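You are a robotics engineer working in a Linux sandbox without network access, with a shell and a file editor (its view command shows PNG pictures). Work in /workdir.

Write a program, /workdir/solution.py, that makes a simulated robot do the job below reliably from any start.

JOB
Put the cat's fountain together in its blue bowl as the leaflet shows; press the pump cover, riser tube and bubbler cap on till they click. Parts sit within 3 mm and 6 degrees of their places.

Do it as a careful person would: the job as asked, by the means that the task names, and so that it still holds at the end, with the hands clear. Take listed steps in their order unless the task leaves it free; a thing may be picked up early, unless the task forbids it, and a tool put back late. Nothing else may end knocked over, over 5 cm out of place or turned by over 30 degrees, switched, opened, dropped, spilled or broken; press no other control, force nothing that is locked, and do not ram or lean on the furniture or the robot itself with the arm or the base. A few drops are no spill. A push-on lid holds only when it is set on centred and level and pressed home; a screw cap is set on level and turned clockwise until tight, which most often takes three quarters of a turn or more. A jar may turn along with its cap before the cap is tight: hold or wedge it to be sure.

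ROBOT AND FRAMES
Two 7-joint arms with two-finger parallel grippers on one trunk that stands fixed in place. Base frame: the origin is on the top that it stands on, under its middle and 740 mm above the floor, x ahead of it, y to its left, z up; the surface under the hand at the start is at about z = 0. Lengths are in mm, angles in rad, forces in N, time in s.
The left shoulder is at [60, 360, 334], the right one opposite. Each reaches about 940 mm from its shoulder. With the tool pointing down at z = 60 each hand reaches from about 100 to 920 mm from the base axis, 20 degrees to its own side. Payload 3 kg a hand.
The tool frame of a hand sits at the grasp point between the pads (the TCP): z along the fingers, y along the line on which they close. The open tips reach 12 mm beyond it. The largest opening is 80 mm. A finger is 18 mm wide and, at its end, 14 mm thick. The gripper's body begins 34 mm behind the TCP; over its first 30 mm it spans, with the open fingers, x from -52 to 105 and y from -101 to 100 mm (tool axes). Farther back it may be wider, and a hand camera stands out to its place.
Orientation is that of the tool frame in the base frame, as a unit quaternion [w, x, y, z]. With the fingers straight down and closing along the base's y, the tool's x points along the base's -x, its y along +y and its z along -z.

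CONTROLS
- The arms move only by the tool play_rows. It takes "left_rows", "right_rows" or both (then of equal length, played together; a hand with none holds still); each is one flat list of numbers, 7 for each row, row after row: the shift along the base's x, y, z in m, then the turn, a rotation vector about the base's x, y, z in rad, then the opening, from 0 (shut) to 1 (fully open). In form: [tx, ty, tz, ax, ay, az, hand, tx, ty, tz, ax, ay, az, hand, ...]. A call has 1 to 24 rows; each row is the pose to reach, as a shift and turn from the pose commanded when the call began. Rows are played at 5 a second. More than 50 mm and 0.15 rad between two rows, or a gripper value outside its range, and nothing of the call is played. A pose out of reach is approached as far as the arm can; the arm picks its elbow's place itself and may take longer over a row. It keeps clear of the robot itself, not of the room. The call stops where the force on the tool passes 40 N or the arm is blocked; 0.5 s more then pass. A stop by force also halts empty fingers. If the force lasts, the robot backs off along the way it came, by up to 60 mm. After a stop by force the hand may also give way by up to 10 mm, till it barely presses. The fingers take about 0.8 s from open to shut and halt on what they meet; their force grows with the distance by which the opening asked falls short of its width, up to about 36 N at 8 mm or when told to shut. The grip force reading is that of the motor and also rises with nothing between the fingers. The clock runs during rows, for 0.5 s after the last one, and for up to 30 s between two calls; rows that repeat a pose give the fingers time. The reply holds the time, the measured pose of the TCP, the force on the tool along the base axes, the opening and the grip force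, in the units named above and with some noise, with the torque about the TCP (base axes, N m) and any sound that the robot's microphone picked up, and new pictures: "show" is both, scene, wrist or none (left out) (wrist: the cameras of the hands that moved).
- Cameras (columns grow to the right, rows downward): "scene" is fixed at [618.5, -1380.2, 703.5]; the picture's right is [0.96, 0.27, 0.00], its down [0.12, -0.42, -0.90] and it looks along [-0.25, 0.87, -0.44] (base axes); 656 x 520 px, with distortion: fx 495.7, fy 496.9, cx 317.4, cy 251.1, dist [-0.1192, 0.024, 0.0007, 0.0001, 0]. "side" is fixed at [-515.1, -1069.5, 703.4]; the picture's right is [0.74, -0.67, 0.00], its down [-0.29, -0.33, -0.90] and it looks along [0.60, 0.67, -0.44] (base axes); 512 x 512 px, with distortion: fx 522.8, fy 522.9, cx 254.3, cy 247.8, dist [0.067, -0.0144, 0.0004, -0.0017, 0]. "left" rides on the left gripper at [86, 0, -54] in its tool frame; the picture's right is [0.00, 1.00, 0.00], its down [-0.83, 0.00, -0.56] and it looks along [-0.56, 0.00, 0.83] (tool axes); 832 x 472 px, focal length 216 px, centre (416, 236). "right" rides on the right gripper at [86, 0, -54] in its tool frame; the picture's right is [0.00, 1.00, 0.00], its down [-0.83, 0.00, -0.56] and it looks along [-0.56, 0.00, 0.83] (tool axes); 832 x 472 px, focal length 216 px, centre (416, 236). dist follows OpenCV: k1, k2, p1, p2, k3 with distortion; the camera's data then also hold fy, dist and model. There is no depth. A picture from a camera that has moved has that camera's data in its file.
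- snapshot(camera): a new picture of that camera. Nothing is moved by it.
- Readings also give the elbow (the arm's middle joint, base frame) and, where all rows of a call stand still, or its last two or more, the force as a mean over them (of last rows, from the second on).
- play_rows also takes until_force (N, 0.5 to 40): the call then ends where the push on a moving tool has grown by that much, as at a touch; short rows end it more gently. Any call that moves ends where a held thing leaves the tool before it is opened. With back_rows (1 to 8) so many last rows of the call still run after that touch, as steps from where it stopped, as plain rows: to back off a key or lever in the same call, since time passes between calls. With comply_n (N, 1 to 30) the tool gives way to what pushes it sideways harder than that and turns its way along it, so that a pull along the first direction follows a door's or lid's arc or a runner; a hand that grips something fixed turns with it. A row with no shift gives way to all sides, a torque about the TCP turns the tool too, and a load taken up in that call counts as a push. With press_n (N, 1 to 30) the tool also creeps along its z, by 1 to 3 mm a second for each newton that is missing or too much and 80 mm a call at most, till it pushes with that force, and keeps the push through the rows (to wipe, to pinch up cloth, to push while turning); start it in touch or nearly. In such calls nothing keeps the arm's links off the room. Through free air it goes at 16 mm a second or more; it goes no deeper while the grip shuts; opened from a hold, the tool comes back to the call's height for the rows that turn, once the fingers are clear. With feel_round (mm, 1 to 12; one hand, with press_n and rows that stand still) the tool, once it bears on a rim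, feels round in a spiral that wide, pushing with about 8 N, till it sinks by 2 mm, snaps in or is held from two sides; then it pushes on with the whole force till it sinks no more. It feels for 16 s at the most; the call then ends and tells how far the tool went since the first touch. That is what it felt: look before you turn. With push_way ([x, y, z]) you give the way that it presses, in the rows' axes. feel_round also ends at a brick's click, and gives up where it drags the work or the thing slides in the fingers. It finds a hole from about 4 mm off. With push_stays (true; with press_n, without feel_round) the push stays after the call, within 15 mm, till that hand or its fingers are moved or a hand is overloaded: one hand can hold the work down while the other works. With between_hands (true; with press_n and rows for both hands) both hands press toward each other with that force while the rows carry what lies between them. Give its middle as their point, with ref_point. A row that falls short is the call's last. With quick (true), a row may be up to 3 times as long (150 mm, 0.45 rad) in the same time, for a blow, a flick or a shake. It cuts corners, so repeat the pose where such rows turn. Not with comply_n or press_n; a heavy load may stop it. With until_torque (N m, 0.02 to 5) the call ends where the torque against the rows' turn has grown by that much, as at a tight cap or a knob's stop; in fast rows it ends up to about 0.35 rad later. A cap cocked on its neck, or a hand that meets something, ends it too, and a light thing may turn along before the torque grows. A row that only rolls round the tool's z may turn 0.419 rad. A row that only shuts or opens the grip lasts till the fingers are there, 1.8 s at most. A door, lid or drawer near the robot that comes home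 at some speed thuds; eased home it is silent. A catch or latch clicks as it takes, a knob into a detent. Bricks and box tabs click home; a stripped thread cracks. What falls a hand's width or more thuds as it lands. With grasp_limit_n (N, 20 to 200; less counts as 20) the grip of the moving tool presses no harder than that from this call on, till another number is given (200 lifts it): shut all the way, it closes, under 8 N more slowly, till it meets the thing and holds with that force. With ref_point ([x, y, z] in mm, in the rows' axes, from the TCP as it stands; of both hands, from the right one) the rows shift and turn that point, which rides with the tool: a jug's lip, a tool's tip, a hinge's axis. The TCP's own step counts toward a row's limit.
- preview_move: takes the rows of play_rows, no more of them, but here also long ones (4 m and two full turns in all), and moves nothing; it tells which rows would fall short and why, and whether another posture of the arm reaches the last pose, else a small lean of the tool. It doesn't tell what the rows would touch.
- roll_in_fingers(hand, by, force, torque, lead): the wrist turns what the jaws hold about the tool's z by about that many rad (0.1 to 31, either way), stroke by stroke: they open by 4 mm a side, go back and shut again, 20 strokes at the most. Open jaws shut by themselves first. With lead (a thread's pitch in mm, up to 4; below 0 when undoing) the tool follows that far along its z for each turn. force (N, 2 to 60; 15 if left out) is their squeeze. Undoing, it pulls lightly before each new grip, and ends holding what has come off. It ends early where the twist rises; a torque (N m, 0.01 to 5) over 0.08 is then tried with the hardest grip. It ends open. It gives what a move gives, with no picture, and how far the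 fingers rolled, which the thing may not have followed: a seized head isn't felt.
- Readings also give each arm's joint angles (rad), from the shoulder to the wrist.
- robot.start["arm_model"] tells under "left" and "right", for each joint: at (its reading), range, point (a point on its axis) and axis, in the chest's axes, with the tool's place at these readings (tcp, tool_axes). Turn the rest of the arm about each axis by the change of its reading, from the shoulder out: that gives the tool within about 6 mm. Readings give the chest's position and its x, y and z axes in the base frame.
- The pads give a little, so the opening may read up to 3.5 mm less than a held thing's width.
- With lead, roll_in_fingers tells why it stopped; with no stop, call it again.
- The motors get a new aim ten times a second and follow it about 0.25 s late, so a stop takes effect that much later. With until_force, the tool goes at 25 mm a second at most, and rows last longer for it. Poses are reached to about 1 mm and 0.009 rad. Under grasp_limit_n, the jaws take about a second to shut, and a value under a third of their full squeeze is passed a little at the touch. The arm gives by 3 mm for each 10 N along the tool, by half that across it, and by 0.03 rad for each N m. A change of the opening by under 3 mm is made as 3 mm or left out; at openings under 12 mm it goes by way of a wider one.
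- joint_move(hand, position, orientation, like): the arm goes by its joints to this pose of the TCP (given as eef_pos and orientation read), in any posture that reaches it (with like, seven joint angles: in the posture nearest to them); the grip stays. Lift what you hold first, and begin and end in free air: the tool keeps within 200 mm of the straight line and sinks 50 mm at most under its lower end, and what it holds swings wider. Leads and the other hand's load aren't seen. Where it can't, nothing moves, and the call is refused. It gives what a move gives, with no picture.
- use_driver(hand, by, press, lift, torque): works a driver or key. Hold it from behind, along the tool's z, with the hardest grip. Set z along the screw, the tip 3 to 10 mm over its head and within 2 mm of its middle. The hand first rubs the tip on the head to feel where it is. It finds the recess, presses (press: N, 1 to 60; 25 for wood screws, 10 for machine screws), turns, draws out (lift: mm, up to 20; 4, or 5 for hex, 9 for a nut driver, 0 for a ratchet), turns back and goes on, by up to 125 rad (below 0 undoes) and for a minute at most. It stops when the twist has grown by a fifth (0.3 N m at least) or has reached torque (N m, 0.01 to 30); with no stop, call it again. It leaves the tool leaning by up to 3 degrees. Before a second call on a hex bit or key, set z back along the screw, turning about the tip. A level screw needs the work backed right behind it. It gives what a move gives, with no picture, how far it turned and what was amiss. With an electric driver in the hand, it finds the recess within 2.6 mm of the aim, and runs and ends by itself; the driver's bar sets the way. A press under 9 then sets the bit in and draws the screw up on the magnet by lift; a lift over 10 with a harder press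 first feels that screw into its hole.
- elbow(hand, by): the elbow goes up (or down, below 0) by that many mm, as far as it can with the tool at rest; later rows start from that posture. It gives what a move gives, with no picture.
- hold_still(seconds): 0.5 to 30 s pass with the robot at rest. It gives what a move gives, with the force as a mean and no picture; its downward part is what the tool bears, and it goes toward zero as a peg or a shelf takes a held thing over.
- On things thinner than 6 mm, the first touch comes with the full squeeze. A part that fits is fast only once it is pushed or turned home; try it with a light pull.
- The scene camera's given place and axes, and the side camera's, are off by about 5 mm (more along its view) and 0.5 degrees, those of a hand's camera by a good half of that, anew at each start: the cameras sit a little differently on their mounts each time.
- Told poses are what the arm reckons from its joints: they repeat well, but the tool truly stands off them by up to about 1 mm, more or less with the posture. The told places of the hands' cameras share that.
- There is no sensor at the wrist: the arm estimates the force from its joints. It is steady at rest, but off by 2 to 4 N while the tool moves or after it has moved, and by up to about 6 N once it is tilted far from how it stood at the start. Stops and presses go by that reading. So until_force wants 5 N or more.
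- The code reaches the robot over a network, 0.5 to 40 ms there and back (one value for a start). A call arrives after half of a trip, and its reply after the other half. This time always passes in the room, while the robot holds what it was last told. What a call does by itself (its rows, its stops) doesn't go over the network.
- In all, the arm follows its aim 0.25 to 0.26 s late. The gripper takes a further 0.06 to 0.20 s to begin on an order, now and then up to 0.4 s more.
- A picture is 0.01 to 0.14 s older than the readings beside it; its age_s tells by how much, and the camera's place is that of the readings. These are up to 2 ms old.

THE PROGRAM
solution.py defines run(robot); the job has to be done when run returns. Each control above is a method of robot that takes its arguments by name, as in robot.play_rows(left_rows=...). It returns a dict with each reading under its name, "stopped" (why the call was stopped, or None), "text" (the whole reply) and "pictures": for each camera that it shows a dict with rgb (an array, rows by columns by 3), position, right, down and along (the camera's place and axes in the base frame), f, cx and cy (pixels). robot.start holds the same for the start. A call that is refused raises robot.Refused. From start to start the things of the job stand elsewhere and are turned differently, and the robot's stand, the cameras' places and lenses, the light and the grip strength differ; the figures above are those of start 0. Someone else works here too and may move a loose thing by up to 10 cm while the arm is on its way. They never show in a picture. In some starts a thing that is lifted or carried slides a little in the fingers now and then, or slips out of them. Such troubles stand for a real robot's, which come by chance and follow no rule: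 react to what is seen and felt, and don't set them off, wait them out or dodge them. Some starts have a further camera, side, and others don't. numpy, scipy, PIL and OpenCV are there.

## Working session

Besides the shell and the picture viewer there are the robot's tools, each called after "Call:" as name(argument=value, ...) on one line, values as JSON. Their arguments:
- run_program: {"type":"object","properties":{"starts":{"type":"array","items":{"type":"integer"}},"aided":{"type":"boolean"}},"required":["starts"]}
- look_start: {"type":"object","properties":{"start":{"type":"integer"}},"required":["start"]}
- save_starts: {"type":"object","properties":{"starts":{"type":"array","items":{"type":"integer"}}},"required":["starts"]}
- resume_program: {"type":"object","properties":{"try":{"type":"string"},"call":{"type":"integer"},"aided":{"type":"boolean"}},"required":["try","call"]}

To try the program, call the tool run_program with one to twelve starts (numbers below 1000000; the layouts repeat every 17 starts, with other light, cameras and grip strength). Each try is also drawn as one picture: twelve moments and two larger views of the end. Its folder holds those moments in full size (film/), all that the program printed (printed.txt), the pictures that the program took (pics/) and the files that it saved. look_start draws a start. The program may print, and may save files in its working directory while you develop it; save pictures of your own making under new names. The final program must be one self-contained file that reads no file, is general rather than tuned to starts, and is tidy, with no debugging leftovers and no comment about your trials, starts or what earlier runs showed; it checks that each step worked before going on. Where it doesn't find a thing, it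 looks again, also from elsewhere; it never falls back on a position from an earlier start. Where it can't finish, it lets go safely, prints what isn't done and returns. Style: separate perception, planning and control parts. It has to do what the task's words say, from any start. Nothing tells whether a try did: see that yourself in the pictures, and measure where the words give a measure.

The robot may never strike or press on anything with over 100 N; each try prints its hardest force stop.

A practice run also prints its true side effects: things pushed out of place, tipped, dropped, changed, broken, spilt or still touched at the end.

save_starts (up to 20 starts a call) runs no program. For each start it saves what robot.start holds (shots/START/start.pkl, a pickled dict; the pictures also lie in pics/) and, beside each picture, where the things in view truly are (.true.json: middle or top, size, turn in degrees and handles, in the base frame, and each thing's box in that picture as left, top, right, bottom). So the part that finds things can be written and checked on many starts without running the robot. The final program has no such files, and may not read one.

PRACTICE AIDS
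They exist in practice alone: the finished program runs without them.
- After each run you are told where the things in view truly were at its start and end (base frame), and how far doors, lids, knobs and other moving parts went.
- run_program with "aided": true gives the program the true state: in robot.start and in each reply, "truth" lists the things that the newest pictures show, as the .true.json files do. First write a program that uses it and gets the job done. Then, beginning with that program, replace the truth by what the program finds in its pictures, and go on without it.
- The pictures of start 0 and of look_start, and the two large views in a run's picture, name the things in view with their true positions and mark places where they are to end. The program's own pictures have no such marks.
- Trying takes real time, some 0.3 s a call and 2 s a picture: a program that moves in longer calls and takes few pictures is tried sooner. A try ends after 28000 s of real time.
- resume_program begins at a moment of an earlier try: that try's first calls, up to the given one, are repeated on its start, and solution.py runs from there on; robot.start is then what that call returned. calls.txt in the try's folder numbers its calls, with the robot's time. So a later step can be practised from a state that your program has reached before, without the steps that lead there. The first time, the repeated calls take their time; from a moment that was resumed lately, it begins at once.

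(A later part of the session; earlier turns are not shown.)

```bash
cd /workdir; cat src/f_job.py
```

```text
# ======================================================================================
# The job
# ======================================================================================

class Job:
    """Ties perception, planning and control together."""
    ATTEMPTS = 7
    PARKING = Pose(np.array([400.0, 300.0, 250.0]), tool_axes(0.0))
    FOLDED = np.array([0, 0, 0, 2.8, 2.7, -0.3, 0])
    LOOKOUTS = [(100, -300), (260, -360), (260, -60), (260, 240), (100, 280)]
    MORE_LOOKOUTS = [(20, 400), (380, 120), (200, 60), (380, -200), (170, -170), (20, -420)]
    NUDGES = [(0, 0), (0, 0), (1.3, 0), (-1.3, 0), (0, 1.3), (0, -1.3), (2.6, 0), (-2.6, 0)]

    def __init__(self, robot):
        readings = dict(robot.start)
        self.idle_arm, self.arm = Arm(robot, "left", readings), Arm(robot, "right", readings)
        self.planner, self.table = Planner(self.arm.kinematics), Table()
        self.handling = Handling(self.planner, self.table, self.idle_arm.balls)
        self.mount = Pose(np.zeros(3))
        self.survey = self.held = self.grip = self.origin = self.bowl_home = None
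        self.at_bowl, self.first_views, self.clutter = self.FOLDED, [], self.table.unexplained

    @property
    def to_do(self):
        return STEPS[max(len(self.table.fitted) - 1, 0):]

    def run(self):
        try:
            self.persist(self.prepare, lambda: None)
            while self.to_do:
                self.persist(self.install, self.recover)
        except Trouble:
            print("Not done:", ", ".join(part.name for part in self.to_do))
        else:
            print("The fountain is assembled.")
        self.withdraw()

    def persist(self, step, remedy):
        for attempt in range(self.ATTEMPTS):
            try:
                if attempt:
                    remedy()
                return step()
            except Trouble as trouble:
                print(f"{(self.to_do or [BOWL])[0].name}: {trouble}")
        raise Trouble

    # ---- getting about ----

    def travel(self, joints, around, arm=None, level=False):
        arm = arm or self.arm
        planner = self.planner if arm is self.arm else Planner(arm.kinematics)
        if joints is None:
            raise Trouble("no posture of the arm suits")
        for attempt in range(10):
            way = planner.route(arm.joints, joints, around, level and attempt < 5)
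            try:
                for posture in way or ():
                    arm.move_joints(posture)
            except Blocked as blocked:
                planner.refused.append(blocked.joints)
                if np.abs(blocked.joints - joints).max() < 0.15:
                    break
                continue
            if way:
                return
        raise Trouble("the arm finds no way")

    def rise(self, height):
        self.arm.follow([self.arm.pose.shifted(max(height - self.arm.pose.at[2], 10) * UP)], until_force=15)

    def carry(self, station):
        around = replace(self.handling.around(self.held.kind.width, held=self.held), travel_gap=NARROW_GAP)
        level = abs(self.arm.pose.axes[2] @ station.frame.carrying(self.grip).axes[2]) > 0.95
        self.travel(station.joints, around, level=level)
        self.check_grip()

    def park_idle_arm(self):
        around = replace(self.handling.aloft(), other_arm=self.arm.balls)
        choice = Planner(self.idle_arm.kinematics).posture_for([self.PARKING], around, self.idle_arm.joints)
        self.travel(choice and choice[1], around, self.idle_arm)
        self.handling.other_arm = self.idle_arm.balls

    def withdraw(self):
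        try:
            self.free_hand()
            self.travel(self.lookout(self.LOOKOUTS[1]), self.handling.aloft())
        except Trouble as trouble:
            print("Could not withdraw:", trouble)

    # ---- looking ----

    def look(self):
        return View(self.arm.snapshot(), self.arm.pose, self.arm.width, self.mount)

    def look_from(self, joints):
        if self.arm.pose.at[2] < 75:
            self.rise(90)
        self.travel(joints, self.handling.aloft())
        return self.look()

    def lookout(self, place):
        """A posture that has the camera straight above a place, which is given from the arm's foot."""
        headings = np.arctan2(place[1], place[0]) / 2 + np.radians([0, 20, -20, 40, -40])
        target = np.r_[self.arm.kinematics.shoulder[:2] + place, 0]
        return self.handling.posture(self.handling.aimed_at(target, 280, headings, [-34]), self.arm.joints)

    def look_round(self, lookouts, earlier=()):
        postures = (self.lookout(place) for place in lookouts)
        views = [*earlier, *(self.look_from(joints) for joints in postures if joints is not None)]
        self.survey = Survey(views, self.arm.kinematics.shoulder, self.table.leaflet_x if self.first_views else None)
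        self.table.leaflet_x = self.survey.leaflet_x

    def examine(self, guess):
        """Look, from two sides if possible, how a part rests near a guess; None if it is not there."""
        views = []
        while len(views) < 2 and (joints := self.handling.viewpoint(guess, self.arm.joints, views)) is not None:
            views.append(self.look_from(joints))
        seen = likeliest_rest(views, guess, self.table.things()) if views else None
        return seen.stood_at(0.0) if seen and seen.tilt < 0.12 and abs(seen.pose.at[2]) < 3 else seen

    def search(self, part):
        """Look closely wherever a part may have fallen."""
        known = self.table.things()
        places = [thing.pose.at for thing in self.survey.find([part], known)]
        places += self.survey.traces(part, known, self.first_views, self.clutter)[:4]
        if part is self.to_do[0]:
            places.insert(2, self.table.seat_of(part).at)
        for place in places:
            seen = self.examine(Thing(part, upright(place)))
            if seen and not any(seen.overlaps(other) for other in self.table.loose if not other.kind.wide):
                self.table.loose.insert(0, seen)
                return

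    def take_stock(self, unsure=None):
        """Find the loose things; where some are missing, look closely, and from elsewhere too."""
        wanted = [STAND, *self.to_do]
        for lookouts in ((), self.MORE_LOOKOUTS):
            self.look_round(lookouts, self.survey.views)
            self.table.loose = self.survey.inventory(wanted, self.table.loose, self.table.fitted, unsure)
            for part in lacking(self.to_do, self.table.loose):
                self.search(part)
            if not lacking(wanted, self.table.loose):
                break
        self.table.unexplained = self.survey.unexplained(self.table.things())

    def prepare(self):
        """Make room, find the bowl, calibrate the camera on it, and find the parts."""
        self.park_idle_arm()
        self.look_round(self.LOOKOUTS)
        if not (bowl := self.survey.find_bowl()):
            self.look_round(self.MORE_LOOKOUTS, self.survey.views)
            bowl = self.survey.find_bowl()
        if not bowl:
            raise Trouble("the bowl is not to be seen")
        place, views = bowl.pose.at, []
        inward = self.arm.kinematics.shoulder - place
        for turn, back in ((0, 0), (1.4, 0), (-1.4, 0), (0, 60)):
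            pose = upright(place, np.arctan2(inward[1], inward[0]) + turn).carrying(
                Pose(np.array([-back, 0, 96]), tool_axes(0.0)))
            views.append(self.look_from(self.handling.posture([pose], self.arm.joints if views else self.FOLDED)))
        mount, bowl = calibrate(views, bowl)
        if bowl.support < SEEN:
            raise Trouble("the bowl is not where it was seen")
        self.mount, self.table.fitted, self.at_bowl = mount, [bowl], self.arm.joints
        for view in self.survey.views:
            view.mount_at(mount)
        self.take_stock()
        self.first_views, self.clutter = self.survey.views, self.table.unexplained

    def confirm(self, thing, view):
        """Measure a loose thing from nearby; it stands flat, or else a little askew."""
        for spans, spread in (((7, 7, 0), STANDING), ((7, 7, 5), ADRIFT)):
            seen = track(view, thing, self.table.things(thing), spans, spread, any_turn=True)
            if borne_out(seen):
                self.table.update(thing, seen)
                return seen
        self.table.loose.remove(thing)
        raise Trouble("it is not where it was seen")

    def watch_bowl(self, view, hiding, span=6):
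        """Measure the bowl, if enough of it shows; gives the height at which the table seems to be."""
        bowl = self.table.find(BOWL)
        others = self.table.things(bowl) + hiding
        if not measurable(view, bowl, others):
            return 0 * UP
        seen = track(view, bowl, others, (span, span, 0), LEVEL)
        if seen.support < GLIMPSED:
            raise Trouble("the bowl is not where it was seen")
        self.table.move_bowl(seen.pose.at)
        return seen.pose.at[2] * UP

    def watch_held(self, view):
        """Measure how the held part sits in the fingers; gives it in the base frame."""
        part = self.held.kind
        shape = Squashed(part.shape, view.opening + 1.2) if part.soft else part.shape
        guess = Thing(replace(part, shape=shape), view.tool.carrying(self.held.pose))
        seen = track(view, guess, self.table.things(), (9, 9, 13))
        pose = seen.pose if seen.support > SEEN else guess.pose
        self.held = Thing(part, view.tool.inverse().carrying(pose))
        return Thing(part, pose)

    def aim(self):
        """Look at the held part, the bowl and the part's guide; gives the seat."""
        self.check_grip()
        part, view = self.held.kind, self.look()
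        hiding = [self.watch_held(view)]
        lift = self.watch_bowl(view, hiding)
        guide = self.table.find(part.guide)
        others = self.table.things(guide) + hiding
        if part.guide not in (BOWL, HOLDER) and measurable(view, guide, others):
            seen = sight([view], guide.shifted(lift), (0, 0, 0), STANDING, others)
            if seen.support > 0.5:
                self.table.update(guide, seen.shifted((guide.pose.at - seen.pose.at) * UP))
        return self.table.seat_of(part).shifted(lift)

    # ---- handling ----

    def holds(self):
        return self.held and self.arm.grips() and -9 < self.arm.width - self.held.kind.width < 7

    def check_grip(self):
        if not self.holds():
            raise Trouble("it slipped out of the fingers")

    def foot(self):
        return self.arm.pose.to_outer(self.held.pose.at)

    def tool_for(self, axes, foot, top=UP):
        """The pose of the tool, near the given axes, that has the part's foot at a place and its top up, or as given."""
        axes = Rotation.align_vectors(top, axes @ self.held.pose.axes[:, 2])[0].as_matrix() @ axes
        return Pose(foot - axes @ self.held.pose.at, axes)

    def approach(self, station, opening):
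        self.arm.set_opening(opening)
        self.travel(station.joints, self.handling.around(opening))

    def come_down(self, corners):
        """Lead the open fingers from the first pose to the last, or back again if they are stopped."""
        self.arm.follow(corners[1:], 8.0, until_force=10)
        if np.linalg.norm(self.arm.pose.at - corners[-1].at) > 2.5:
            self.arm.follow(corners[-2::-1])
            raise Trouble("something is in the fingers' way")

    def cradle(self, thing, frame, grip):
        """Grip a soft part lightly; if it stands firm and that grip is unsteady, try with the wrist turned a little."""
        turns = () if thing.askew else 2 * (0.2, -0.2, 0.1, -0.1, 0.3, -0.3)
        frames = (frame.carrying(upright(0 * UP, turn)) for turn in turns)
        others = (other for other in frames if self.handling.is_clear(thing, other, grip))
        while not self.arm.grasp_softly(thing.kind.width - 6.5) and (other := next(others, None)):
            self.arm.set_opening(thing.kind.opening)
            self.arm.follow([other.carrying(grip)], until_force=10)

    def take(self, thing, station, grip):
        """Come down on a part, grip it and lift it."""
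        part, tool = thing.kind, station.frame.carrying(grip)
        corners = [tool.shifted(step) for step in station.way]
        self.come_down([*corners, tool])
        if part.soft:
            self.cradle(thing, station.frame, grip)
        else:
            self.arm.grasp()
        spin = upright((0, 0, 0), yaw_of(station.frame.inverse().carrying(thing.pose)) if part.shape.period else 0)
        self.held, self.grip, self.origin = Thing(part, grip.inverse().carrying(spin)), grip, station
        if not self.holds():
            self.let_go(part.opening, corners[::-1])
            raise Trouble("the fingers missed it")
        self.table.loose.remove(thing)
        self.arm.follow(corners[::-1], 10.0)
        self.check_grip()

    def let_go(self, opening, corners):
        """Open and draw back; gives the part as it was left."""
        left = replace(self.held, pose=self.arm.pose.carrying(self.held.pose))
        self.held = None
        self.arm.set_opening(opening)
        self.arm.follow(corners, 10.0)
        return left

    def set_down(self, station):
        """Put the held part down outside its seat."""
        part, frame = self.held.kind, station.frame
        self.carry(station)
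        self.watch_held(self.look())
        tool = self.tool_for(frame.carrying(self.grip).axes, frame.at, frame.axes[:, 2])
        self.arm.follow([tool.shifted(10 * UP)], until_force=10)
        self.arm.follow([tool.shifted(-0.8 * UP)], 2.0, until_force=6)
        self.check_grip()
        left = self.let_go(part.opening, [tool.shifted(station.way[0])])
        self.table.loose.insert(0, left if left.fallen else left.stood_at(Thing(part, frame).spot[2]))

    def view_of(self, thing, earlier=()):
        """A close picture of a thing, from wherever the camera has a free view of it."""
        return self.look_from(self.handling.viewpoint(thing, self.arm.joints, earlier))

    def slide_bowl(self, shift):
        """Draw the bowl along the table with the shut fingers."""
        if not (station := self.handling.sliding(shift, self.arm.joints)):
            raise Trouble("there is no way to slide the bowl")
        expected = self.table.find(BOWL).pose.at
        self.approach(station, 0)
        self.watch_bowl(self.look(), [])
        place = self.table.find(BOWL).pose.at
        tool = station.frame.shifted(place - expected).carrying(IN_BOWL)
        self.come_down([tool.shifted(step) for step in station.way])
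        self.arm.follow([tool], 4.0, until_force=30)
        self.table.move_bowl(place + shift + self.arm.pose.at - tool.at)
        self.arm.follow([self.arm.pose.shifted(z * UP - 5 * unit(shift)) for z in (0, 30)])
        self.watch_bowl(self.look(), [], span=14)

    def return_bowl(self):
        """Slide the bowl back if it was slid aside, as soon as the way is free."""
        for _ in range(3):
            if self.bowl_home is None:
                return
            shift = self.bowl_home - self.table.find(BOWL).pose.at
            if np.linalg.norm(shift) < 10:
                self.bowl_home = None
            elif self.handling.sliding(shift, self.arm.joints):
                self.slide_bowl(shift)

    def stage(self, thing):
        """Bring a part nearer to standing in a handy place, or else slide the bowl out of the way for that."""
        if thing.fallen:
            self.table.loose.remove(thing)
            if not (thing := self.examine(thing)):
                raise Trouble("it is not where it was seen")
            self.table.loose.insert(0, thing)
        else:
            thing = self.confirm(thing, self.view_of(thing))
        self.watch_bowl(self.view_of(self.table.find(BOWL)), [])
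        if transfer := self.handling.staging(thing, self.arm.joints):
            self.approach(transfer.take, thing.kind.opening)
            self.take(thing, transfer.take, transfer.grip)
            self.set_down(transfer.put)
        elif (shift := self.handling.making_room(thing, self.arm.joints)) is not None:
            if self.bowl_home is None:
                self.bowl_home = self.table.find(BOWL).pose.at
            self.slide_bowl(shift)
        else:
            raise Trouble("there is no way to grip it")

    def fetch(self, part):
        """Take a part as it must be held; gives the station at its seat."""
        for _ in range(9):
            thing = next((thing for thing in self.table.loose if thing.kind is part), None)
            if not thing:
                raise Trouble("it is not to be seen")
            if not (transfer := thing.stands_well and self.handling.fitting(thing, self.at_bowl)):
                self.stage(thing)
                continue
            self.approach(transfer.take, part.opening)
            seen = self.confirm(thing, self.look())
            shift = (seen.pose.at - thing.pose.at) * (1, 1, 0)
            station = replace(transfer.take, frame=transfer.take.frame.shifted(shift))
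            if seen.stands_well and self.handling.is_clear(seen, station.frame, transfer.grip):
                self.take(seen, station, transfer.grip)
                return transfer.put
        raise Trouble("there is no room to grip it")

    def insert(self, station):
        """Lower the held part into its seat, with small changes of aim if it is blocked, and press it home."""
        part, axes = self.held.kind, station.frame.carrying(self.grip).axes
        seat = self.aim()
        entry = (part.entry - part.seat) * UP
        steps = [*station.way, entry + 8 * UP] if len(station.way) > 1 else [entry + 8 * UP]
        self.arm.follow([self.tool_for(axes, seat.at + step) for step in steps], 10.0, until_force=10)
        for nudge in self.NUDGES:
            seat = self.aim().shifted(station.frame.axes[:, :2] @ nudge)
            if not self.handling.palm_is_clear(self.tool_for(axes, seat.at)):
                raise Trouble("it has shifted too far in the fingers")
            self.arm.follow([self.tool_for(axes, seat.at + entry + 3 * UP)])
            spacing = max(1.5, (entry[2] + 5) / 22)
            reply = self.arm.follow([self.tool_for(axes, seat.at - 1.5 * UP)], spacing, until_force=15)
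            self.check_grip()
            if self.foot()[2] < seat.at[2] + 2.5 and (not part.clicks or clicked(reply) or self.arm.press_till_click()):
                return
            self.arm.follow([self.tool_for(axes, self.foot() * (1, 1, 0) + (part.entry + 8) * UP)], 6.0)
        raise Trouble("it does not go into its seat")

    def check_seated(self, left):
        """Look, from two sides if need be, whether a part that was let go sits in its place."""
        part = left.kind
        for look in (self.look, lambda: self.view_of(left)):
            view = look()
            seen = track(view, left, self.table.things())
            off = seen.pose.at - self.watch_bowl(view, [seen]) - self.table.seat_of(part).at
            if borne_out(seen) and np.linalg.norm(off) < 2.7 and seen.tilt < np.radians(4.5):
                self.table.fitted.append(seen.stood_at(part.seat))
                return
        self.table.loose.insert(0, seen)
        raise Trouble("it does not sit in its place")

    def install(self):
        part = self.to_do[0]
        station = self.fetch(part)
        self.carry(station)
        self.at_bowl = self.arm.joints
        self.insert(station)
        self.check_seated(self.let_go(part.width + 8, [self.arm.pose.shifted(station.way[-1])]))
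        self.return_bowl()

    # ---- after a mishap ----

    def free_hand(self):
        """Rise, and put back what the hand still holds."""
        if self.holds():
            self.rise(max(110, (self.arm.pose.at + self.handling.above(self.held.kind, self.foot()))[2]))
            self.set_down(self.origin)
        self.rise(110)
        self.held = None
        self.arm.set_opening(FULL_OPENING)

    def recover(self):
        self.free_hand()
        self.look_round(self.LOOKOUTS)
        bowl, *contents = self.table.fitted
        seen = self.survey.check(bowl, contents)
        if seen.support < SEEN:
            seen = max(seen, self.survey.check(bowl, contents, 110.0), key=lambda fit: fit.support)
            self.table.move_bowl(seen.pose.at)
        self.take_stock(next((part for part in self.to_do[:1] if not part.wide), None))


def run(robot):
    Job(robot).run()
```

```bash
cd /workdir; cat src/a_head.py src/e_control.py
```

```text
"""Assemble the cat fountain in its bowl, in the order of the leaflet.

The right arm does the work and sees with its hand camera.  The file has five parts:
the catalogue of parts, perception, planning, control, and the job that ties them together.
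Lengths are in mm, angles in rad and forces in N, in the base frame unless said otherwise.
"""
import re
from collections import Counter
from dataclasses import dataclass, field, replace
from functools import cached_property
from itertools import islice, product

import cv2
import numpy as np
from scipy.ndimage import gaussian_filter, maximum_filter, minimum_filter
from scipy.optimize import least_squares
from scipy.sparse.csgraph import dijkstra
from scipy.spatial.transform import Rotation

UP = np.array([0.0, 0.0, 1.0])


class Trouble(Exception):
    """A step did not go as it should."""


def turn_about(axis, angle):
    """Rotation matrices about x, y or z (axis 0, 1, 2) for an angle or an array of angles."""
    angle = np.asarray(angle, float)
    i, j = (axis + 1) % 3, (axis + 2) % 3
    matrix = np.zeros(angle.shape + (3, 3))
    matrix[..., axis, axis] = 1.0
    matrix[..., i, i] = matrix[..., j, j] = np.cos(angle)
    matrix[..., j, i] = np.sin(angle)
    matrix[..., i, j] = -np.sin(angle)
    return matrix


def unit(vectors):
    return vectors / np.maximum(np.linalg.norm(vectors, axis=-1, keepdims=True), 1e-9)


def apart(points, place):
    """Level distance."""
    return np.linalg.norm((points - place)[..., :2], axis=-1)


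def circle(radius, height, count=8):
    return turn_about(2, np.linspace(0, 2 * np.pi, count, endpoint=False)) @ (radius, 0, height)


def box_edges(low, high, spacing):
    """Points along the edges of a box."""
    ticks = [np.linspace(a, b, int((b - a) / spacing) + 2) for a, b in zip(low, high)]
    points = np.stack(np.meshgrid(*ticks), -1).reshape(-1, 3)
    on_face = np.isclose(points, low) | np.isclose(points, high)
    return points[on_face.sum(1) >= 2]


@dataclass(frozen=True, eq=False)
class Pose:
    """A frame: its origin, and its axes as the columns of a matrix."""
    at: np.ndarray
    axes: np.ndarray = field(default_factory=lambda: np.eye(3))

    def to_outer(self, points):
        return np.asarray(points, float) @ self.axes.T + self.at

    def to_inner(self, points):
        return (np.asarray(points, float) - self.at) @ self.axes

    def carrying(self, inner):
        """The outer pose of a frame that is given in this one."""
        return Pose(self.to_outer(inner.at), self.axes @ inner.axes)

    def inverse(self):
        return Pose(-self.at @ self.axes, self.axes.T)

    def shifted(self, shift):
        return Pose(self.at + shift, self.axes)

    def moved(self, shift, turn):
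        """Shifted, and turned about its own origin by a rotation vector, in outer axes."""
        return Pose(self.at + shift, Rotation.from_rotvec(turn).as_matrix() @ self.axes)

    def step_to(self, other):
        """The shift and the rotation vector that lead to another pose."""
        return other.at - self.at, Rotation.from_matrix(other.axes @ self.axes.T).as_rotvec()

    def line_to(self, other, spacing):
        """Poses along the straight way to another pose, without this one."""
        shift, turn = self.step_to(other)
        count = int(max(np.linalg.norm(shift) / spacing, np.linalg.norm(turn) / 0.12)) + 1
        return [self.moved(shift * k / count, turn * k / count) for k in range(1, count + 1)]


def tool_axes(heading, lean=0.0, roll=0.0):
    """Axes of a tool that points down, with its camera looking along the heading.

    A positive lean swings the fingers towards the heading and lowers the camera;
    the roll then raises one end of the gripper's body.
    """
    return turn_about(2, heading) @ turn_about(1, np.pi - lean) @ turn_about(0, roll)


def heading_of(axes):
    """The heading of a tool, as tool_axes takes it."""
    return np.arctan2(-axes[0, 1], axes[1, 1])


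def yaw_of(pose):
    """The heading of an upright frame."""
    return np.arctan2(pose.axes[1, 0], pose.axes[0, 0])


def upright(at, heading=0.0):
    return Pose(np.array(at, float), turn_about(2, heading))


# ======================================================================================
# Control
# ======================================================================================

class Blocked(Exception):
    """The robot will not go to a posture."""

    def __init__(self, joints):
        super().__init__()
        self.joints = joints


def clicked(reply):
    return bool(re.search(r"heard:.*(snap|click)", reply["text"]))


class Arm:
    """Moves one arm and keeps its latest readings."""
    MOST_ROWS = 24
    GRIP_FORCE = 40

    def __init__(self, robot, side, readings):
        self.robot, self.side, self.readings = robot, side, readings
        self.kinematics = Kinematics(robot.start["arm_model"][side], robot.start["chest position"])
        self.opening = self.width

    def _reading(self, name):
        return np.array(self.readings[f"{self.side}_{name}"], float)

    @property
    def joints(self):
        return self._reading("joint angles")

    @property
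    def width(self):
        return float(self._reading("grip_width"))

    @property
    def squeeze(self):
        return float(self._reading("gripper_force"))

    @property
    def balls(self):
        return arm_balls(self.kinematics, self.joints)

    @property
    def pose(self):
        turn = Rotation.from_quat(np.roll(self._reading("orientation"), -1))
        return Pose(self._reading("eef_pos"), turn.as_matrix())

    def _rows(self, poses):
        here, grip = self.pose, float(np.clip(self.opening / FULL_OPENING, 0, 1))
        rows = [np.r_[shift / 1000, turn, grip] for shift, turn in map(here.step_to, poses)]
        return {f"{self.side}_rows": np.concatenate(rows).tolist()}

    def _note(self, reply):
        self.readings.update(reply)
        return reply

    def rest(self, seconds):
        self._note(self.robot.hold_still(seconds=seconds))

    def grips(self):
        """Whether the fingers press on something; a soft thing may give way for a moment, so they feel again."""
        for _ in range(3):
            if self.squeeze > 0.35:
                break
            self.rest(0.5)
        return self.width > 2 and self.squeeze > 0.35

    def _false_alarm(self, reply):
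        """Whether a move was stopped for a lost load that is still in the fingers."""
        return "held thing left" in (reply["stopped"] or "") and self.grips()

    def play(self, poses, **options):
        """Lead the tool through poses, one row each."""
        return self._note(self.robot.play_rows(**self._rows(poses), **options))

    def follow(self, corners, spacing=15.0, **options):
        """Lead the tool straight from one pose to the next, until something stops it."""
        poses = [pose for a, b in zip([self.pose, *corners], corners) for pose in a.line_to(b, spacing)]
        while True:
            rows, poses = poses[:self.MOST_ROWS], poses[self.MOST_ROWS:]
            reply = self.play(rows, **options)
            if self._false_alarm(reply):
                poses = rows[np.argmin([np.linalg.norm(row.at - self.pose.at) for row in rows]):][1:] + poses
            elif reply["stopped"]:
                return reply
            if not poses:
                return reply

    def press_till_click(self):
        """Push down ever harder; whether a click was heard."""
        return any(clicked(self.play([self.pose] * 8, press_n=force, push_way=[0, 0, -1])) for force in (17, 23, 30))

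    def move_joints(self, joints):
        """Go straight in joint space, in pieces short enough to keep the way known and to be accepted."""
        start = self.joints
        goals = list(np.linspace(joints, start, int(np.abs(joints - start)[:6].max() / 1.0) + 1, endpoint=False))
        while goals:
            pose = self.kinematics.tool(goals[-1])
            turn = np.roll(Rotation.from_matrix(pose.axes).as_quat(), 1)
            try:
                reply = self._note(self.robot.joint_move(
                    hand=self.side, position=pose.at.tolist(), orientation=turn.tolist(), like=goals[-1].tolist()))
            except self.robot.Refused as refusal:
                if np.abs(goals[-1] - start).max() < 0.15:
                    raise Blocked(goals[-1]) from refusal
                goals.append((goals[-1] + start) / 2)
                continue
            if self._false_alarm(reply):
                continue
            if reply["stopped"]:
                raise Trouble(f"the {self.side} arm was stopped on its way: {reply['stopped']}")
            start = goals.pop()

    def set_opening(self, opening, **options):
        self.opening = opening
        return self.play([self.pose], **options)

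    def grasp(self, opening=0):
        self.set_opening(opening, grasp_limit_n=self.GRIP_FORCE)

    def grasp_softly(self, opening):
        """Close on a soft thing only so far; whether it comes to lie quietly in the fingers."""
        self.grasp(opening)
        widths, steady = [], True
        for seconds in (2.0, 0.5, 0.5):
            self.rest(seconds)
            widths.append(self.width)
            steady &= 0.7 < self.squeeze < 2.7 + 0.4 * (opening - self.width)
        return steady and np.ptp(widths) < 0.6

    def snapshot(self):
        return self.robot.snapshot(camera=self.side)["pictures"][self.side]
```

```bash
cd /workdir; cat src/d1_plan.py
```

```text
# ======================================================================================
# Planning
# ======================================================================================

class Kinematics:
    """Closed-form kinematics of one arm; its posture is left free by sampling the last joint."""
    UPPER_ARM = np.array([82.5, 0.0, 316.0])
    FOREARM = np.array([-82.5, 0.0, 384.0])
    WRIST_TO_TCP = np.array([-88.0, 0.0, 207.0])

    def __init__(self, model, chest):
        self.shoulder = np.add(model["point"][0], chest)
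        self.low, self.high = np.array(model["range"]).T
        self.signs = np.ones(7)
        self.signs[::2] = np.sign(model["axis"][0][2])

    def links(self, joints):
        """Axes and origin of the seven links, for an array of postures."""
        angles = np.asarray(joints, float) * self.signs
        axes = [turn_about(2, angles[..., 0])]
        for k in range(1, 7):
            axes.append(axes[-1] @ turn_about(1 if k % 2 else 2, angles[..., k]))
        elbow = self.shoulder + axes[2] @ self.UPPER_ARM
        wrist = elbow + axes[3] @ self.FOREARM
        shoulder = np.broadcast_to(self.shoulder, elbow.shape)
        tcp = wrist + axes[5] @ self.WRIST_TO_TCP
        return list(zip(axes, [shoulder, shoulder, elbow, elbow, wrist, wrist, tcp]))

    def tool(self, joints):
        axes, at = self.links(joints)[-1]
        return Pose(at, axes)

    def room_in_joints(self, joints):
        return np.minimum(joints - self.low, self.high - joints).min(axis=-1)

    def postures(self, pose, samples=160):
        """Postures within the joint ranges that bring the tool to a pose."""
        q7 = np.linspace(self.low[6], self.high[6], samples) * self.signs[6]
        wrist_axes = pose.axes @ turn_about(2, -q7)
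        to_shoulder = self.shoulder - pose.at + wrist_axes @ self.WRIST_TO_TCP
        seen = np.einsum("nji,nj->ni", wrist_axes, to_shoulder)
        upper, fore = np.linalg.norm(self.UPPER_ARM), np.linalg.norm(self.FOREARM)
        kink = np.arctan2(*self.UPPER_ARM[::2]) - np.arctan2(*self.FOREARM[::2])
        found = []
        with np.errstate(invalid="ignore"):
            q4 = kink + np.arccos(((seen ** 2).sum(1) - upper ** 2 - fore ** 2) / (2 * upper * fore))
            wanted = -(turn_about(1, -q4) @ self.UPPER_ARM + self.FOREARM)
            spread = np.arccos(wanted[:, 2] / np.hypot(seen[:, 0], seen[:, 2]))
            for wrist_side in (1, -1):
                q6 = np.arctan2(-seen[:, 0], seen[:, 2]) + wrist_side * spread
                q6 = (q6 + np.pi / 2) % (2 * np.pi) - np.pi / 2
                bent = np.einsum("nij,nj->ni", turn_about(1, q6), seen)
                q5 = np.angle(np.exp(1j * (np.arctan2(wanted[:, 1], wanted[:, 0])
                                           - np.arctan2(bent[:, 1], bent[:, 0]))))
                arm = wrist_axes @ turn_about(1, -q6) @ turn_about(2, -q5) @ turn_about(1, -q4)
                for side in (1, -1):
                    q1 = np.arctan2(side * arm[:, 1, 2], side * arm[:, 0, 2])
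                    q2 = side * np.arccos(arm[:, 2, 2])
                    q3 = np.arctan2(side * arm[:, 2, 1], -side * arm[:, 2, 0])
                    found.append(np.c_[q1, q2, q3, q4, q5, q6, q7] * self.signs)
        found = np.vstack(found)
        return found[self.room_in_joints(found) > 0]


PALM_EDGES = np.vstack([np.linspace((x, -102, -36), (x, 102, -36), 48) for x in (-19, 19)])
HAND_POINTS = np.vstack([
    box_edges((-19, -102, -115), (19, 102, -36), 14),
    PALM_EDGES,
    *(np.linspace((x, 0, -36), (x, 0, -115), 18) for x in (-19, 19)),
    box_edges((-53, -16, -85), (-28, 16, -46), 7),
    box_edges((-13, -13, -13), (13, 13, 13), 7) @ turn_about(1, 0.593) + (93, 0, -66),
    np.linspace((30, 0, -90), (78, 0, -66), 12),
])
FINGER_POINTS = np.vstack([box_edges(low, high, 8) for low, high in FINGER_BOXES])

# Balls that cover the arm: link, centre in the link's frame, radius.
ARM_BALLS = np.array([
    (0, 0, 0, -160, 62), (0, 0, -10, -110, 62), (0, 0, -45, -60, 60), (0, 0, -72, 0, 64),
    (1, 0, 72, 0, 64), (1, 0, 45, 60, 60), (1, 0, 10, 110, 60), (1, 0, 0, 170, 60),
    (2, -82, 0, -100, 56), (2, -55, 30, -50, 56), (2, 0, 55, 0, 58),
    (3, 0, -55, 0, 58), (3, -55, -30, 55, 56), (3, -82, 0, 100, 56),
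    (4, 0, 0, -230, 57), (4, 0, 30, -190, 46), (4, 0, 75, -130, 36), (4, 0, 85, -70, 38),
    (4, 0, 80, 0, 54), (4, 0, 35, 0, 54),
    (5, 0, -5, 0, 54), (5, -45, 0, 0, 54), (5, -88, 0, -30, 52), (5, -88, 0, 20, 50),
    (6, 0, 0, -140, 50), (6, 0, -70, -132, 28)], float)


def hand_points(opening):
    """Points on the gripper, in the tool frame."""
    finger = FINGER_POINTS + (0, opening / 2, 0)
    return np.vstack([HAND_POINTS, finger, finger * (1, -1, 1)])


def arm_balls(kinematics, joints):
    """The centres of the balls, for an array of postures."""
    return np.concatenate([ARM_BALLS[ARM_BALLS[:, 0] == link, 1:4] @ axes.swapaxes(-1, -2) + at[..., None, :]
                           for link, (axes, at) in enumerate(kinematics.links(joints))], axis=-2)


def gap_between(centres, radii, other_centres, other_radii):
    """For each posture, the smallest gap between two sets of balls."""
    spans = np.linalg.norm(centres[:, :, None] - other_centres[..., None, :, :], axis=-1)
    return (spans - other_radii - np.reshape(radii, (-1, 1))).min(axis=(1, 2))


def solid(x, y, radius, top, bottom=-100.0):
    """An upright cylinder, as a row of the obstacle table."""
    return x, y, -1000.0, radius, bottom, top


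def gap_to_rings(points, rings):
    """Distance from each point to the nearest upright ring (x, y, inner, outer, bottom, top)."""
    xs, ys, zs = np.ascontiguousarray(np.moveaxis(points, -1, 0), np.float32)
    nearest = np.full(xs.shape, np.inf, np.float32)
    for x, y, inner, outer, bottom, top in np.asarray(rings, np.float32):
        out = np.sqrt((xs - x) ** 2 + (ys - y) ** 2)
        across, upward = np.maximum(inner - out, out - outer), np.maximum(bottom - zs, zs - top)
        outside = np.sqrt(np.maximum(across, 0) ** 2 + np.maximum(upward, 0) ** 2)
        nearest = np.minimum(nearest, outside + np.minimum(np.maximum(across, upward), 0))
    return nearest


WIDE_GAP, NARROW_GAP = 25.0, 12.0


@dataclass
class Surroundings:
    """What an arm must keep clear of, and the shape that it has meanwhile."""
    rings: list
    leaflet_x: float
    other_arm: np.ndarray
    hand: np.ndarray
    travel_gap: float = WIDE_GAP
    floor: float = 0.0


class Planner:
    """Postures and collision-free ways for one arm."""
    FINGER_MARGIN, LINK_MARGIN = 1.9, 4.0
    LEAFLET_HEIGHT = 270.0
    LEAFLET_NORMAL = np.array([-0.87, 0.0, 0.49])
    MAST = [solid(0, 0, 60, 130), solid(-40, 0, 50, 400), solid(-100, 0, 50, 950)]

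    def __init__(self, kinematics):
        self.kinematics = kinematics
        x, y, _ = kinematics.shoulder
        self.foot_centre = np.array([x + 5.5, y + 6.2, 0])
        self.foot = [solid(*self.foot_centre[:2], 96.5, 161, 32), solid(x, y, 80, 40), solid(x - 60, y, 100, 100)]
        self.random = np.random.default_rng(0)
        self.refused = []

    def _gap_to_room(self, points, around):
        leaflet = np.maximum((points - (around.leaflet_x, 0, 0)) @ self.LEAFLET_NORMAL,
                             points[..., 2] - self.LEAFLET_HEIGHT)
        return np.minimum(gap_to_rings(points, around.rings + self.MAST), leaflet)

    def hand_gaps(self, poses, around):
        """For each tool pose, the hand's gap to the room and to the arm's foot.

        The palm is too long to sink into any ring, so for it they count as filled.
        """
        points, palms = (np.stack([pose.to_outer(part) for pose in poses]) for part in (around.hand, PALM_EDGES))
        filled = [solid(x, y, outer, top) for x, y, _, outer, _, top in around.rings] + self.MAST
        room = np.hstack([self._gap_to_room(points, around), points[..., 2] - around.floor, gap_to_rings(palms, filled)])
        foot = gap_to_rings(points, self.foot) - self.FINGER_MARGIN * (around.hand[:, 2] > -30)
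        return room.min(1), foot.min(1)

    @staticmethod
    def _shoulder_gaps(balls):
        """For each posture, the gap that the wrist leaves to the shoulder, beyond what the robot insists on."""
        link, radii = ARM_BALLS[:, 0], ARM_BALLS[:, 4] + np.where(ARM_BALLS[:, 0] == 4, 20, 10)
        return gap_between(balls[:, link >= 4], radii[link >= 4], balls[:, link <= 1], ARM_BALLS[link <= 1, 4])

    def arm_gaps(self, joints, around):
        """For each posture, the gaps of the links to all else, and of the hand to the upper arm."""
        balls, radii = arm_balls(self.kinematics, joints), ARM_BALLS[:, 4]
        outer, root = ARM_BALLS[:, 0] >= 2, ARM_BALLS[:, 0] <= 1
        axes, at = self.kinematics.links(joints)[-1]
        hand = around.hand[::4] @ axes.transpose(0, 2, 1) + at[:, None]
        return np.column_stack([
            (self._gap_to_room(balls[:, outer], around) - radii[outer]).min(1) - self.LINK_MARGIN,
            (balls[:, outer, 2] - around.floor - radii[outer]).min(1),
            (gap_to_rings(balls[:, outer], self.foot) - radii[outer]).min(1),
            self._shoulder_gaps(balls),
            gap_between(hand, 10, balls[:, root], radii[root]),
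            gap_between(balls[:, outer], radii[outer], around.other_arm, 110.0),
            *(200 * (np.abs(joints - refused)[:, 1:6].max(1) - 0.15) for refused in self.refused)])

    def gaps(self, joints, around):
        """For each posture, the gaps of the hand and of the links, each kind in its own column."""
        axes, at = self.kinematics.links(joints)[-1]
        points = around.hand @ axes.transpose(0, 2, 1) + at[:, None]
        return np.column_stack([self._gap_to_room(points, around).min(1), points[..., 2].min(1) - around.floor,
                                gap_to_rings(points, self.foot).min(1), self.arm_gaps(joints, around)])

    def posture_for(self, poses, around, near):
        """The best posture at the first pose from which the arm can follow the others.

        Returns its merit and its joints, or None.
        """
        chain = [self.kinematics.postures(poses[0])]
        steady = np.ones(len(chain[0]), bool)
        for pose in poses[1:]:
            options = self.kinematics.postures(pose)
            if not len(options) or not len(chain[0]):
                return None
            change = np.linalg.norm(chain[-1][:, None] - options, axis=-1)
            steady &= change.min(1) < 0.8
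            chain.append(options[change.argmin(1)])
        chain = np.stack(chain, 1)[steady]
        room = self.kinematics.room_in_joints(chain).min(1)
        merit = (100 * np.minimum(room, 0.25) - 10 * np.abs(chain[:, 0, 1])
                 - np.linalg.norm((chain[:, 0] - near) * (4, 4, 4, 4, 5, 4, 1), axis=1))
        free = self._shoulder_gaps(arm_balls(self.kinematics, chain.reshape(-1, 7))).reshape(chain.shape[:2]) > 0
        best = [k for k in np.argsort(-merit) if room[k] > 0.02 and free[k].all()][:60:2]
        if not best:
            return None
        gaps = self.arm_gaps(chain[best].reshape(-1, 7), around).reshape(len(best), -1).min(1)
        merit = np.where(gaps > 0, merit[best] + 0.7 * np.minimum(gaps, 30), -np.inf)
        k = merit.argmax()
        return (merit[k], chain[best[k], 0]) if gaps[k] > 0 else None

    def best_path(self, paths, around, near, least_gap=1.5):
        """Among several paths of the tool, the best that is clear: (its index, the first posture)."""
        if not paths:
            return None
        found = []
        last_room, last_foot = self.hand_gaps([path[-1] for path in paths], around)
        for index, path in enumerate(paths):
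            if last_room[index] < least_gap or last_foot[index] < 0.5:
                continue
            room, foot = (gaps.min() for gaps in self.hand_gaps(path, around))
            choice = room >= least_gap and foot >= 0.5 and self.posture_for(path[:-1:4] + path[-1:], around, near)
            if choice:
                found.append((choice[0] + 1.5 * min(room, 15) + min(foot, 10), index, choice[1]))
        return next(((index, joints) for _, index, joints in sorted(found, reverse=True)[:3]
                     if self._within_reach(joints, around, near)), None)

    def _within_reach(self, joints, around, near):
        """A posture close to something may lie in a pocket into which no way leads."""
        return (self.arm_gaps(joints[None], around)[0, 0] > NARROW_GAP
                or self.route(near, joints, replace(around, travel_gap=NARROW_GAP)))

    def route(self, start, goal, around, level=False):
        """Postures to pass on a clear way between two postures, or None.

        Near an end that is tight, the way may be as tight.  With level, the tool keeps its lean
        and stays low, so that what it holds remains upright.
        """
        nodes = np.array([start, goal])
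        ends = [self.kinematics.tool(joints) for joints in nodes]
        end_gaps = self.gaps(nodes, around)
        tight_ends = np.minimum(end_gaps, np.maximum(end_gaps.min(1, keepdims=True), 5))
        ceiling = max(pose.at[2] for pose in ends) + 80

        def clear(way):
            axes, at = self.kinematics.links(way)[-1]
            if level and (at[:, 2].max() > ceiling or (axes[:, 2] @ ends[0].axes[2]).min() < 0.9):
                return False
            leeway = 40 * np.abs(way[:, None] - nodes[:2]).max(-1, keepdims=True) + tight_ends - 2
            return (self.gaps(way, around) >= np.minimum(leeway.min(1), around.travel_gap)).all()

        verdicts = {}
        for _ in range(5):
            way = self._shortest_way(nodes, clear, verdicts)
            if way:
                return way
            more = [self._level_posture(start, goal, *ends) if level else self._any_posture(start, goal)
                    for _ in range(40)]
            nodes = np.vstack([nodes, *(joints for joints in more if joints is not None and clear(joints[None]))])
        return None

    def _any_posture(self, start, goal):
        joints = start + self.random.random() * (goal - start)
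        joints += self.random.normal(size=7) * self.random.uniform(0.1, 0.7)
        return np.clip(joints, self.kinematics.low + 0.08, self.kinematics.high - 0.08)

    def _level_posture(self, start, goal, first, last):
        share = np.clip(self.random.uniform(-0.2, 1.2), 0, 1)
        between = start + share * (goal - start)
        at = first.at + share * (last.at - first.at)
        at[:2] += self.random.normal(size=2) * self.random.uniform(0, 70)
        at[2] = self.random.uniform(at[2], max(first.at[2], last.at[2]) + 45)
        turn = heading_of(self.kinematics.tool(between).axes) - heading_of(first.axes) + 0.3 * self.random.normal()
        options = self.kinematics.postures(Pose(at, turn_about(2, turn) @ first.axes), 60)
        options = options[self.kinematics.room_in_joints(options) > 0.04]
        return options[np.linalg.norm(options - between, axis=1).argmin()] if len(options) else None

    def _shortest_way(self, nodes, clear, verdicts):
        """The shortest clear way from the first node to the second; steps are checked only as needed."""
        tools = self.kinematics.links(nodes)[-1][1]
        lengths = (0.3 + np.linalg.norm((nodes[:, None] - nodes) * (1, 1, 1, 1, 1, 1, 0.3), axis=-1) ** 1.3
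                   + np.linalg.norm(tools[:, None] - tools, axis=-1) / 200)
        for _ in range(200):
            for step in (step for step, good in verdicts.items() if not good):
                lengths[step] = lengths[step[::-1]] = np.inf
            before, way = dijkstra(lengths, indices=1, return_predecessors=True)[1], [0]
            if before[0] < 0:
                return None
            while way[-1] != 1:
                way.append(before[way[-1]])
            for step in zip(way, way[1:]):
                if step not in verdicts:
                    a, b = nodes[list(step)]
                    verdicts[step] = all(clear(np.linspace(a, b, count))
                                         for count in (5, int(np.abs(a - b).max() / 0.03) + 2))
                if not verdicts[step]:
                    break
            else:
                return list(nodes[way[1:]])
        return None
```

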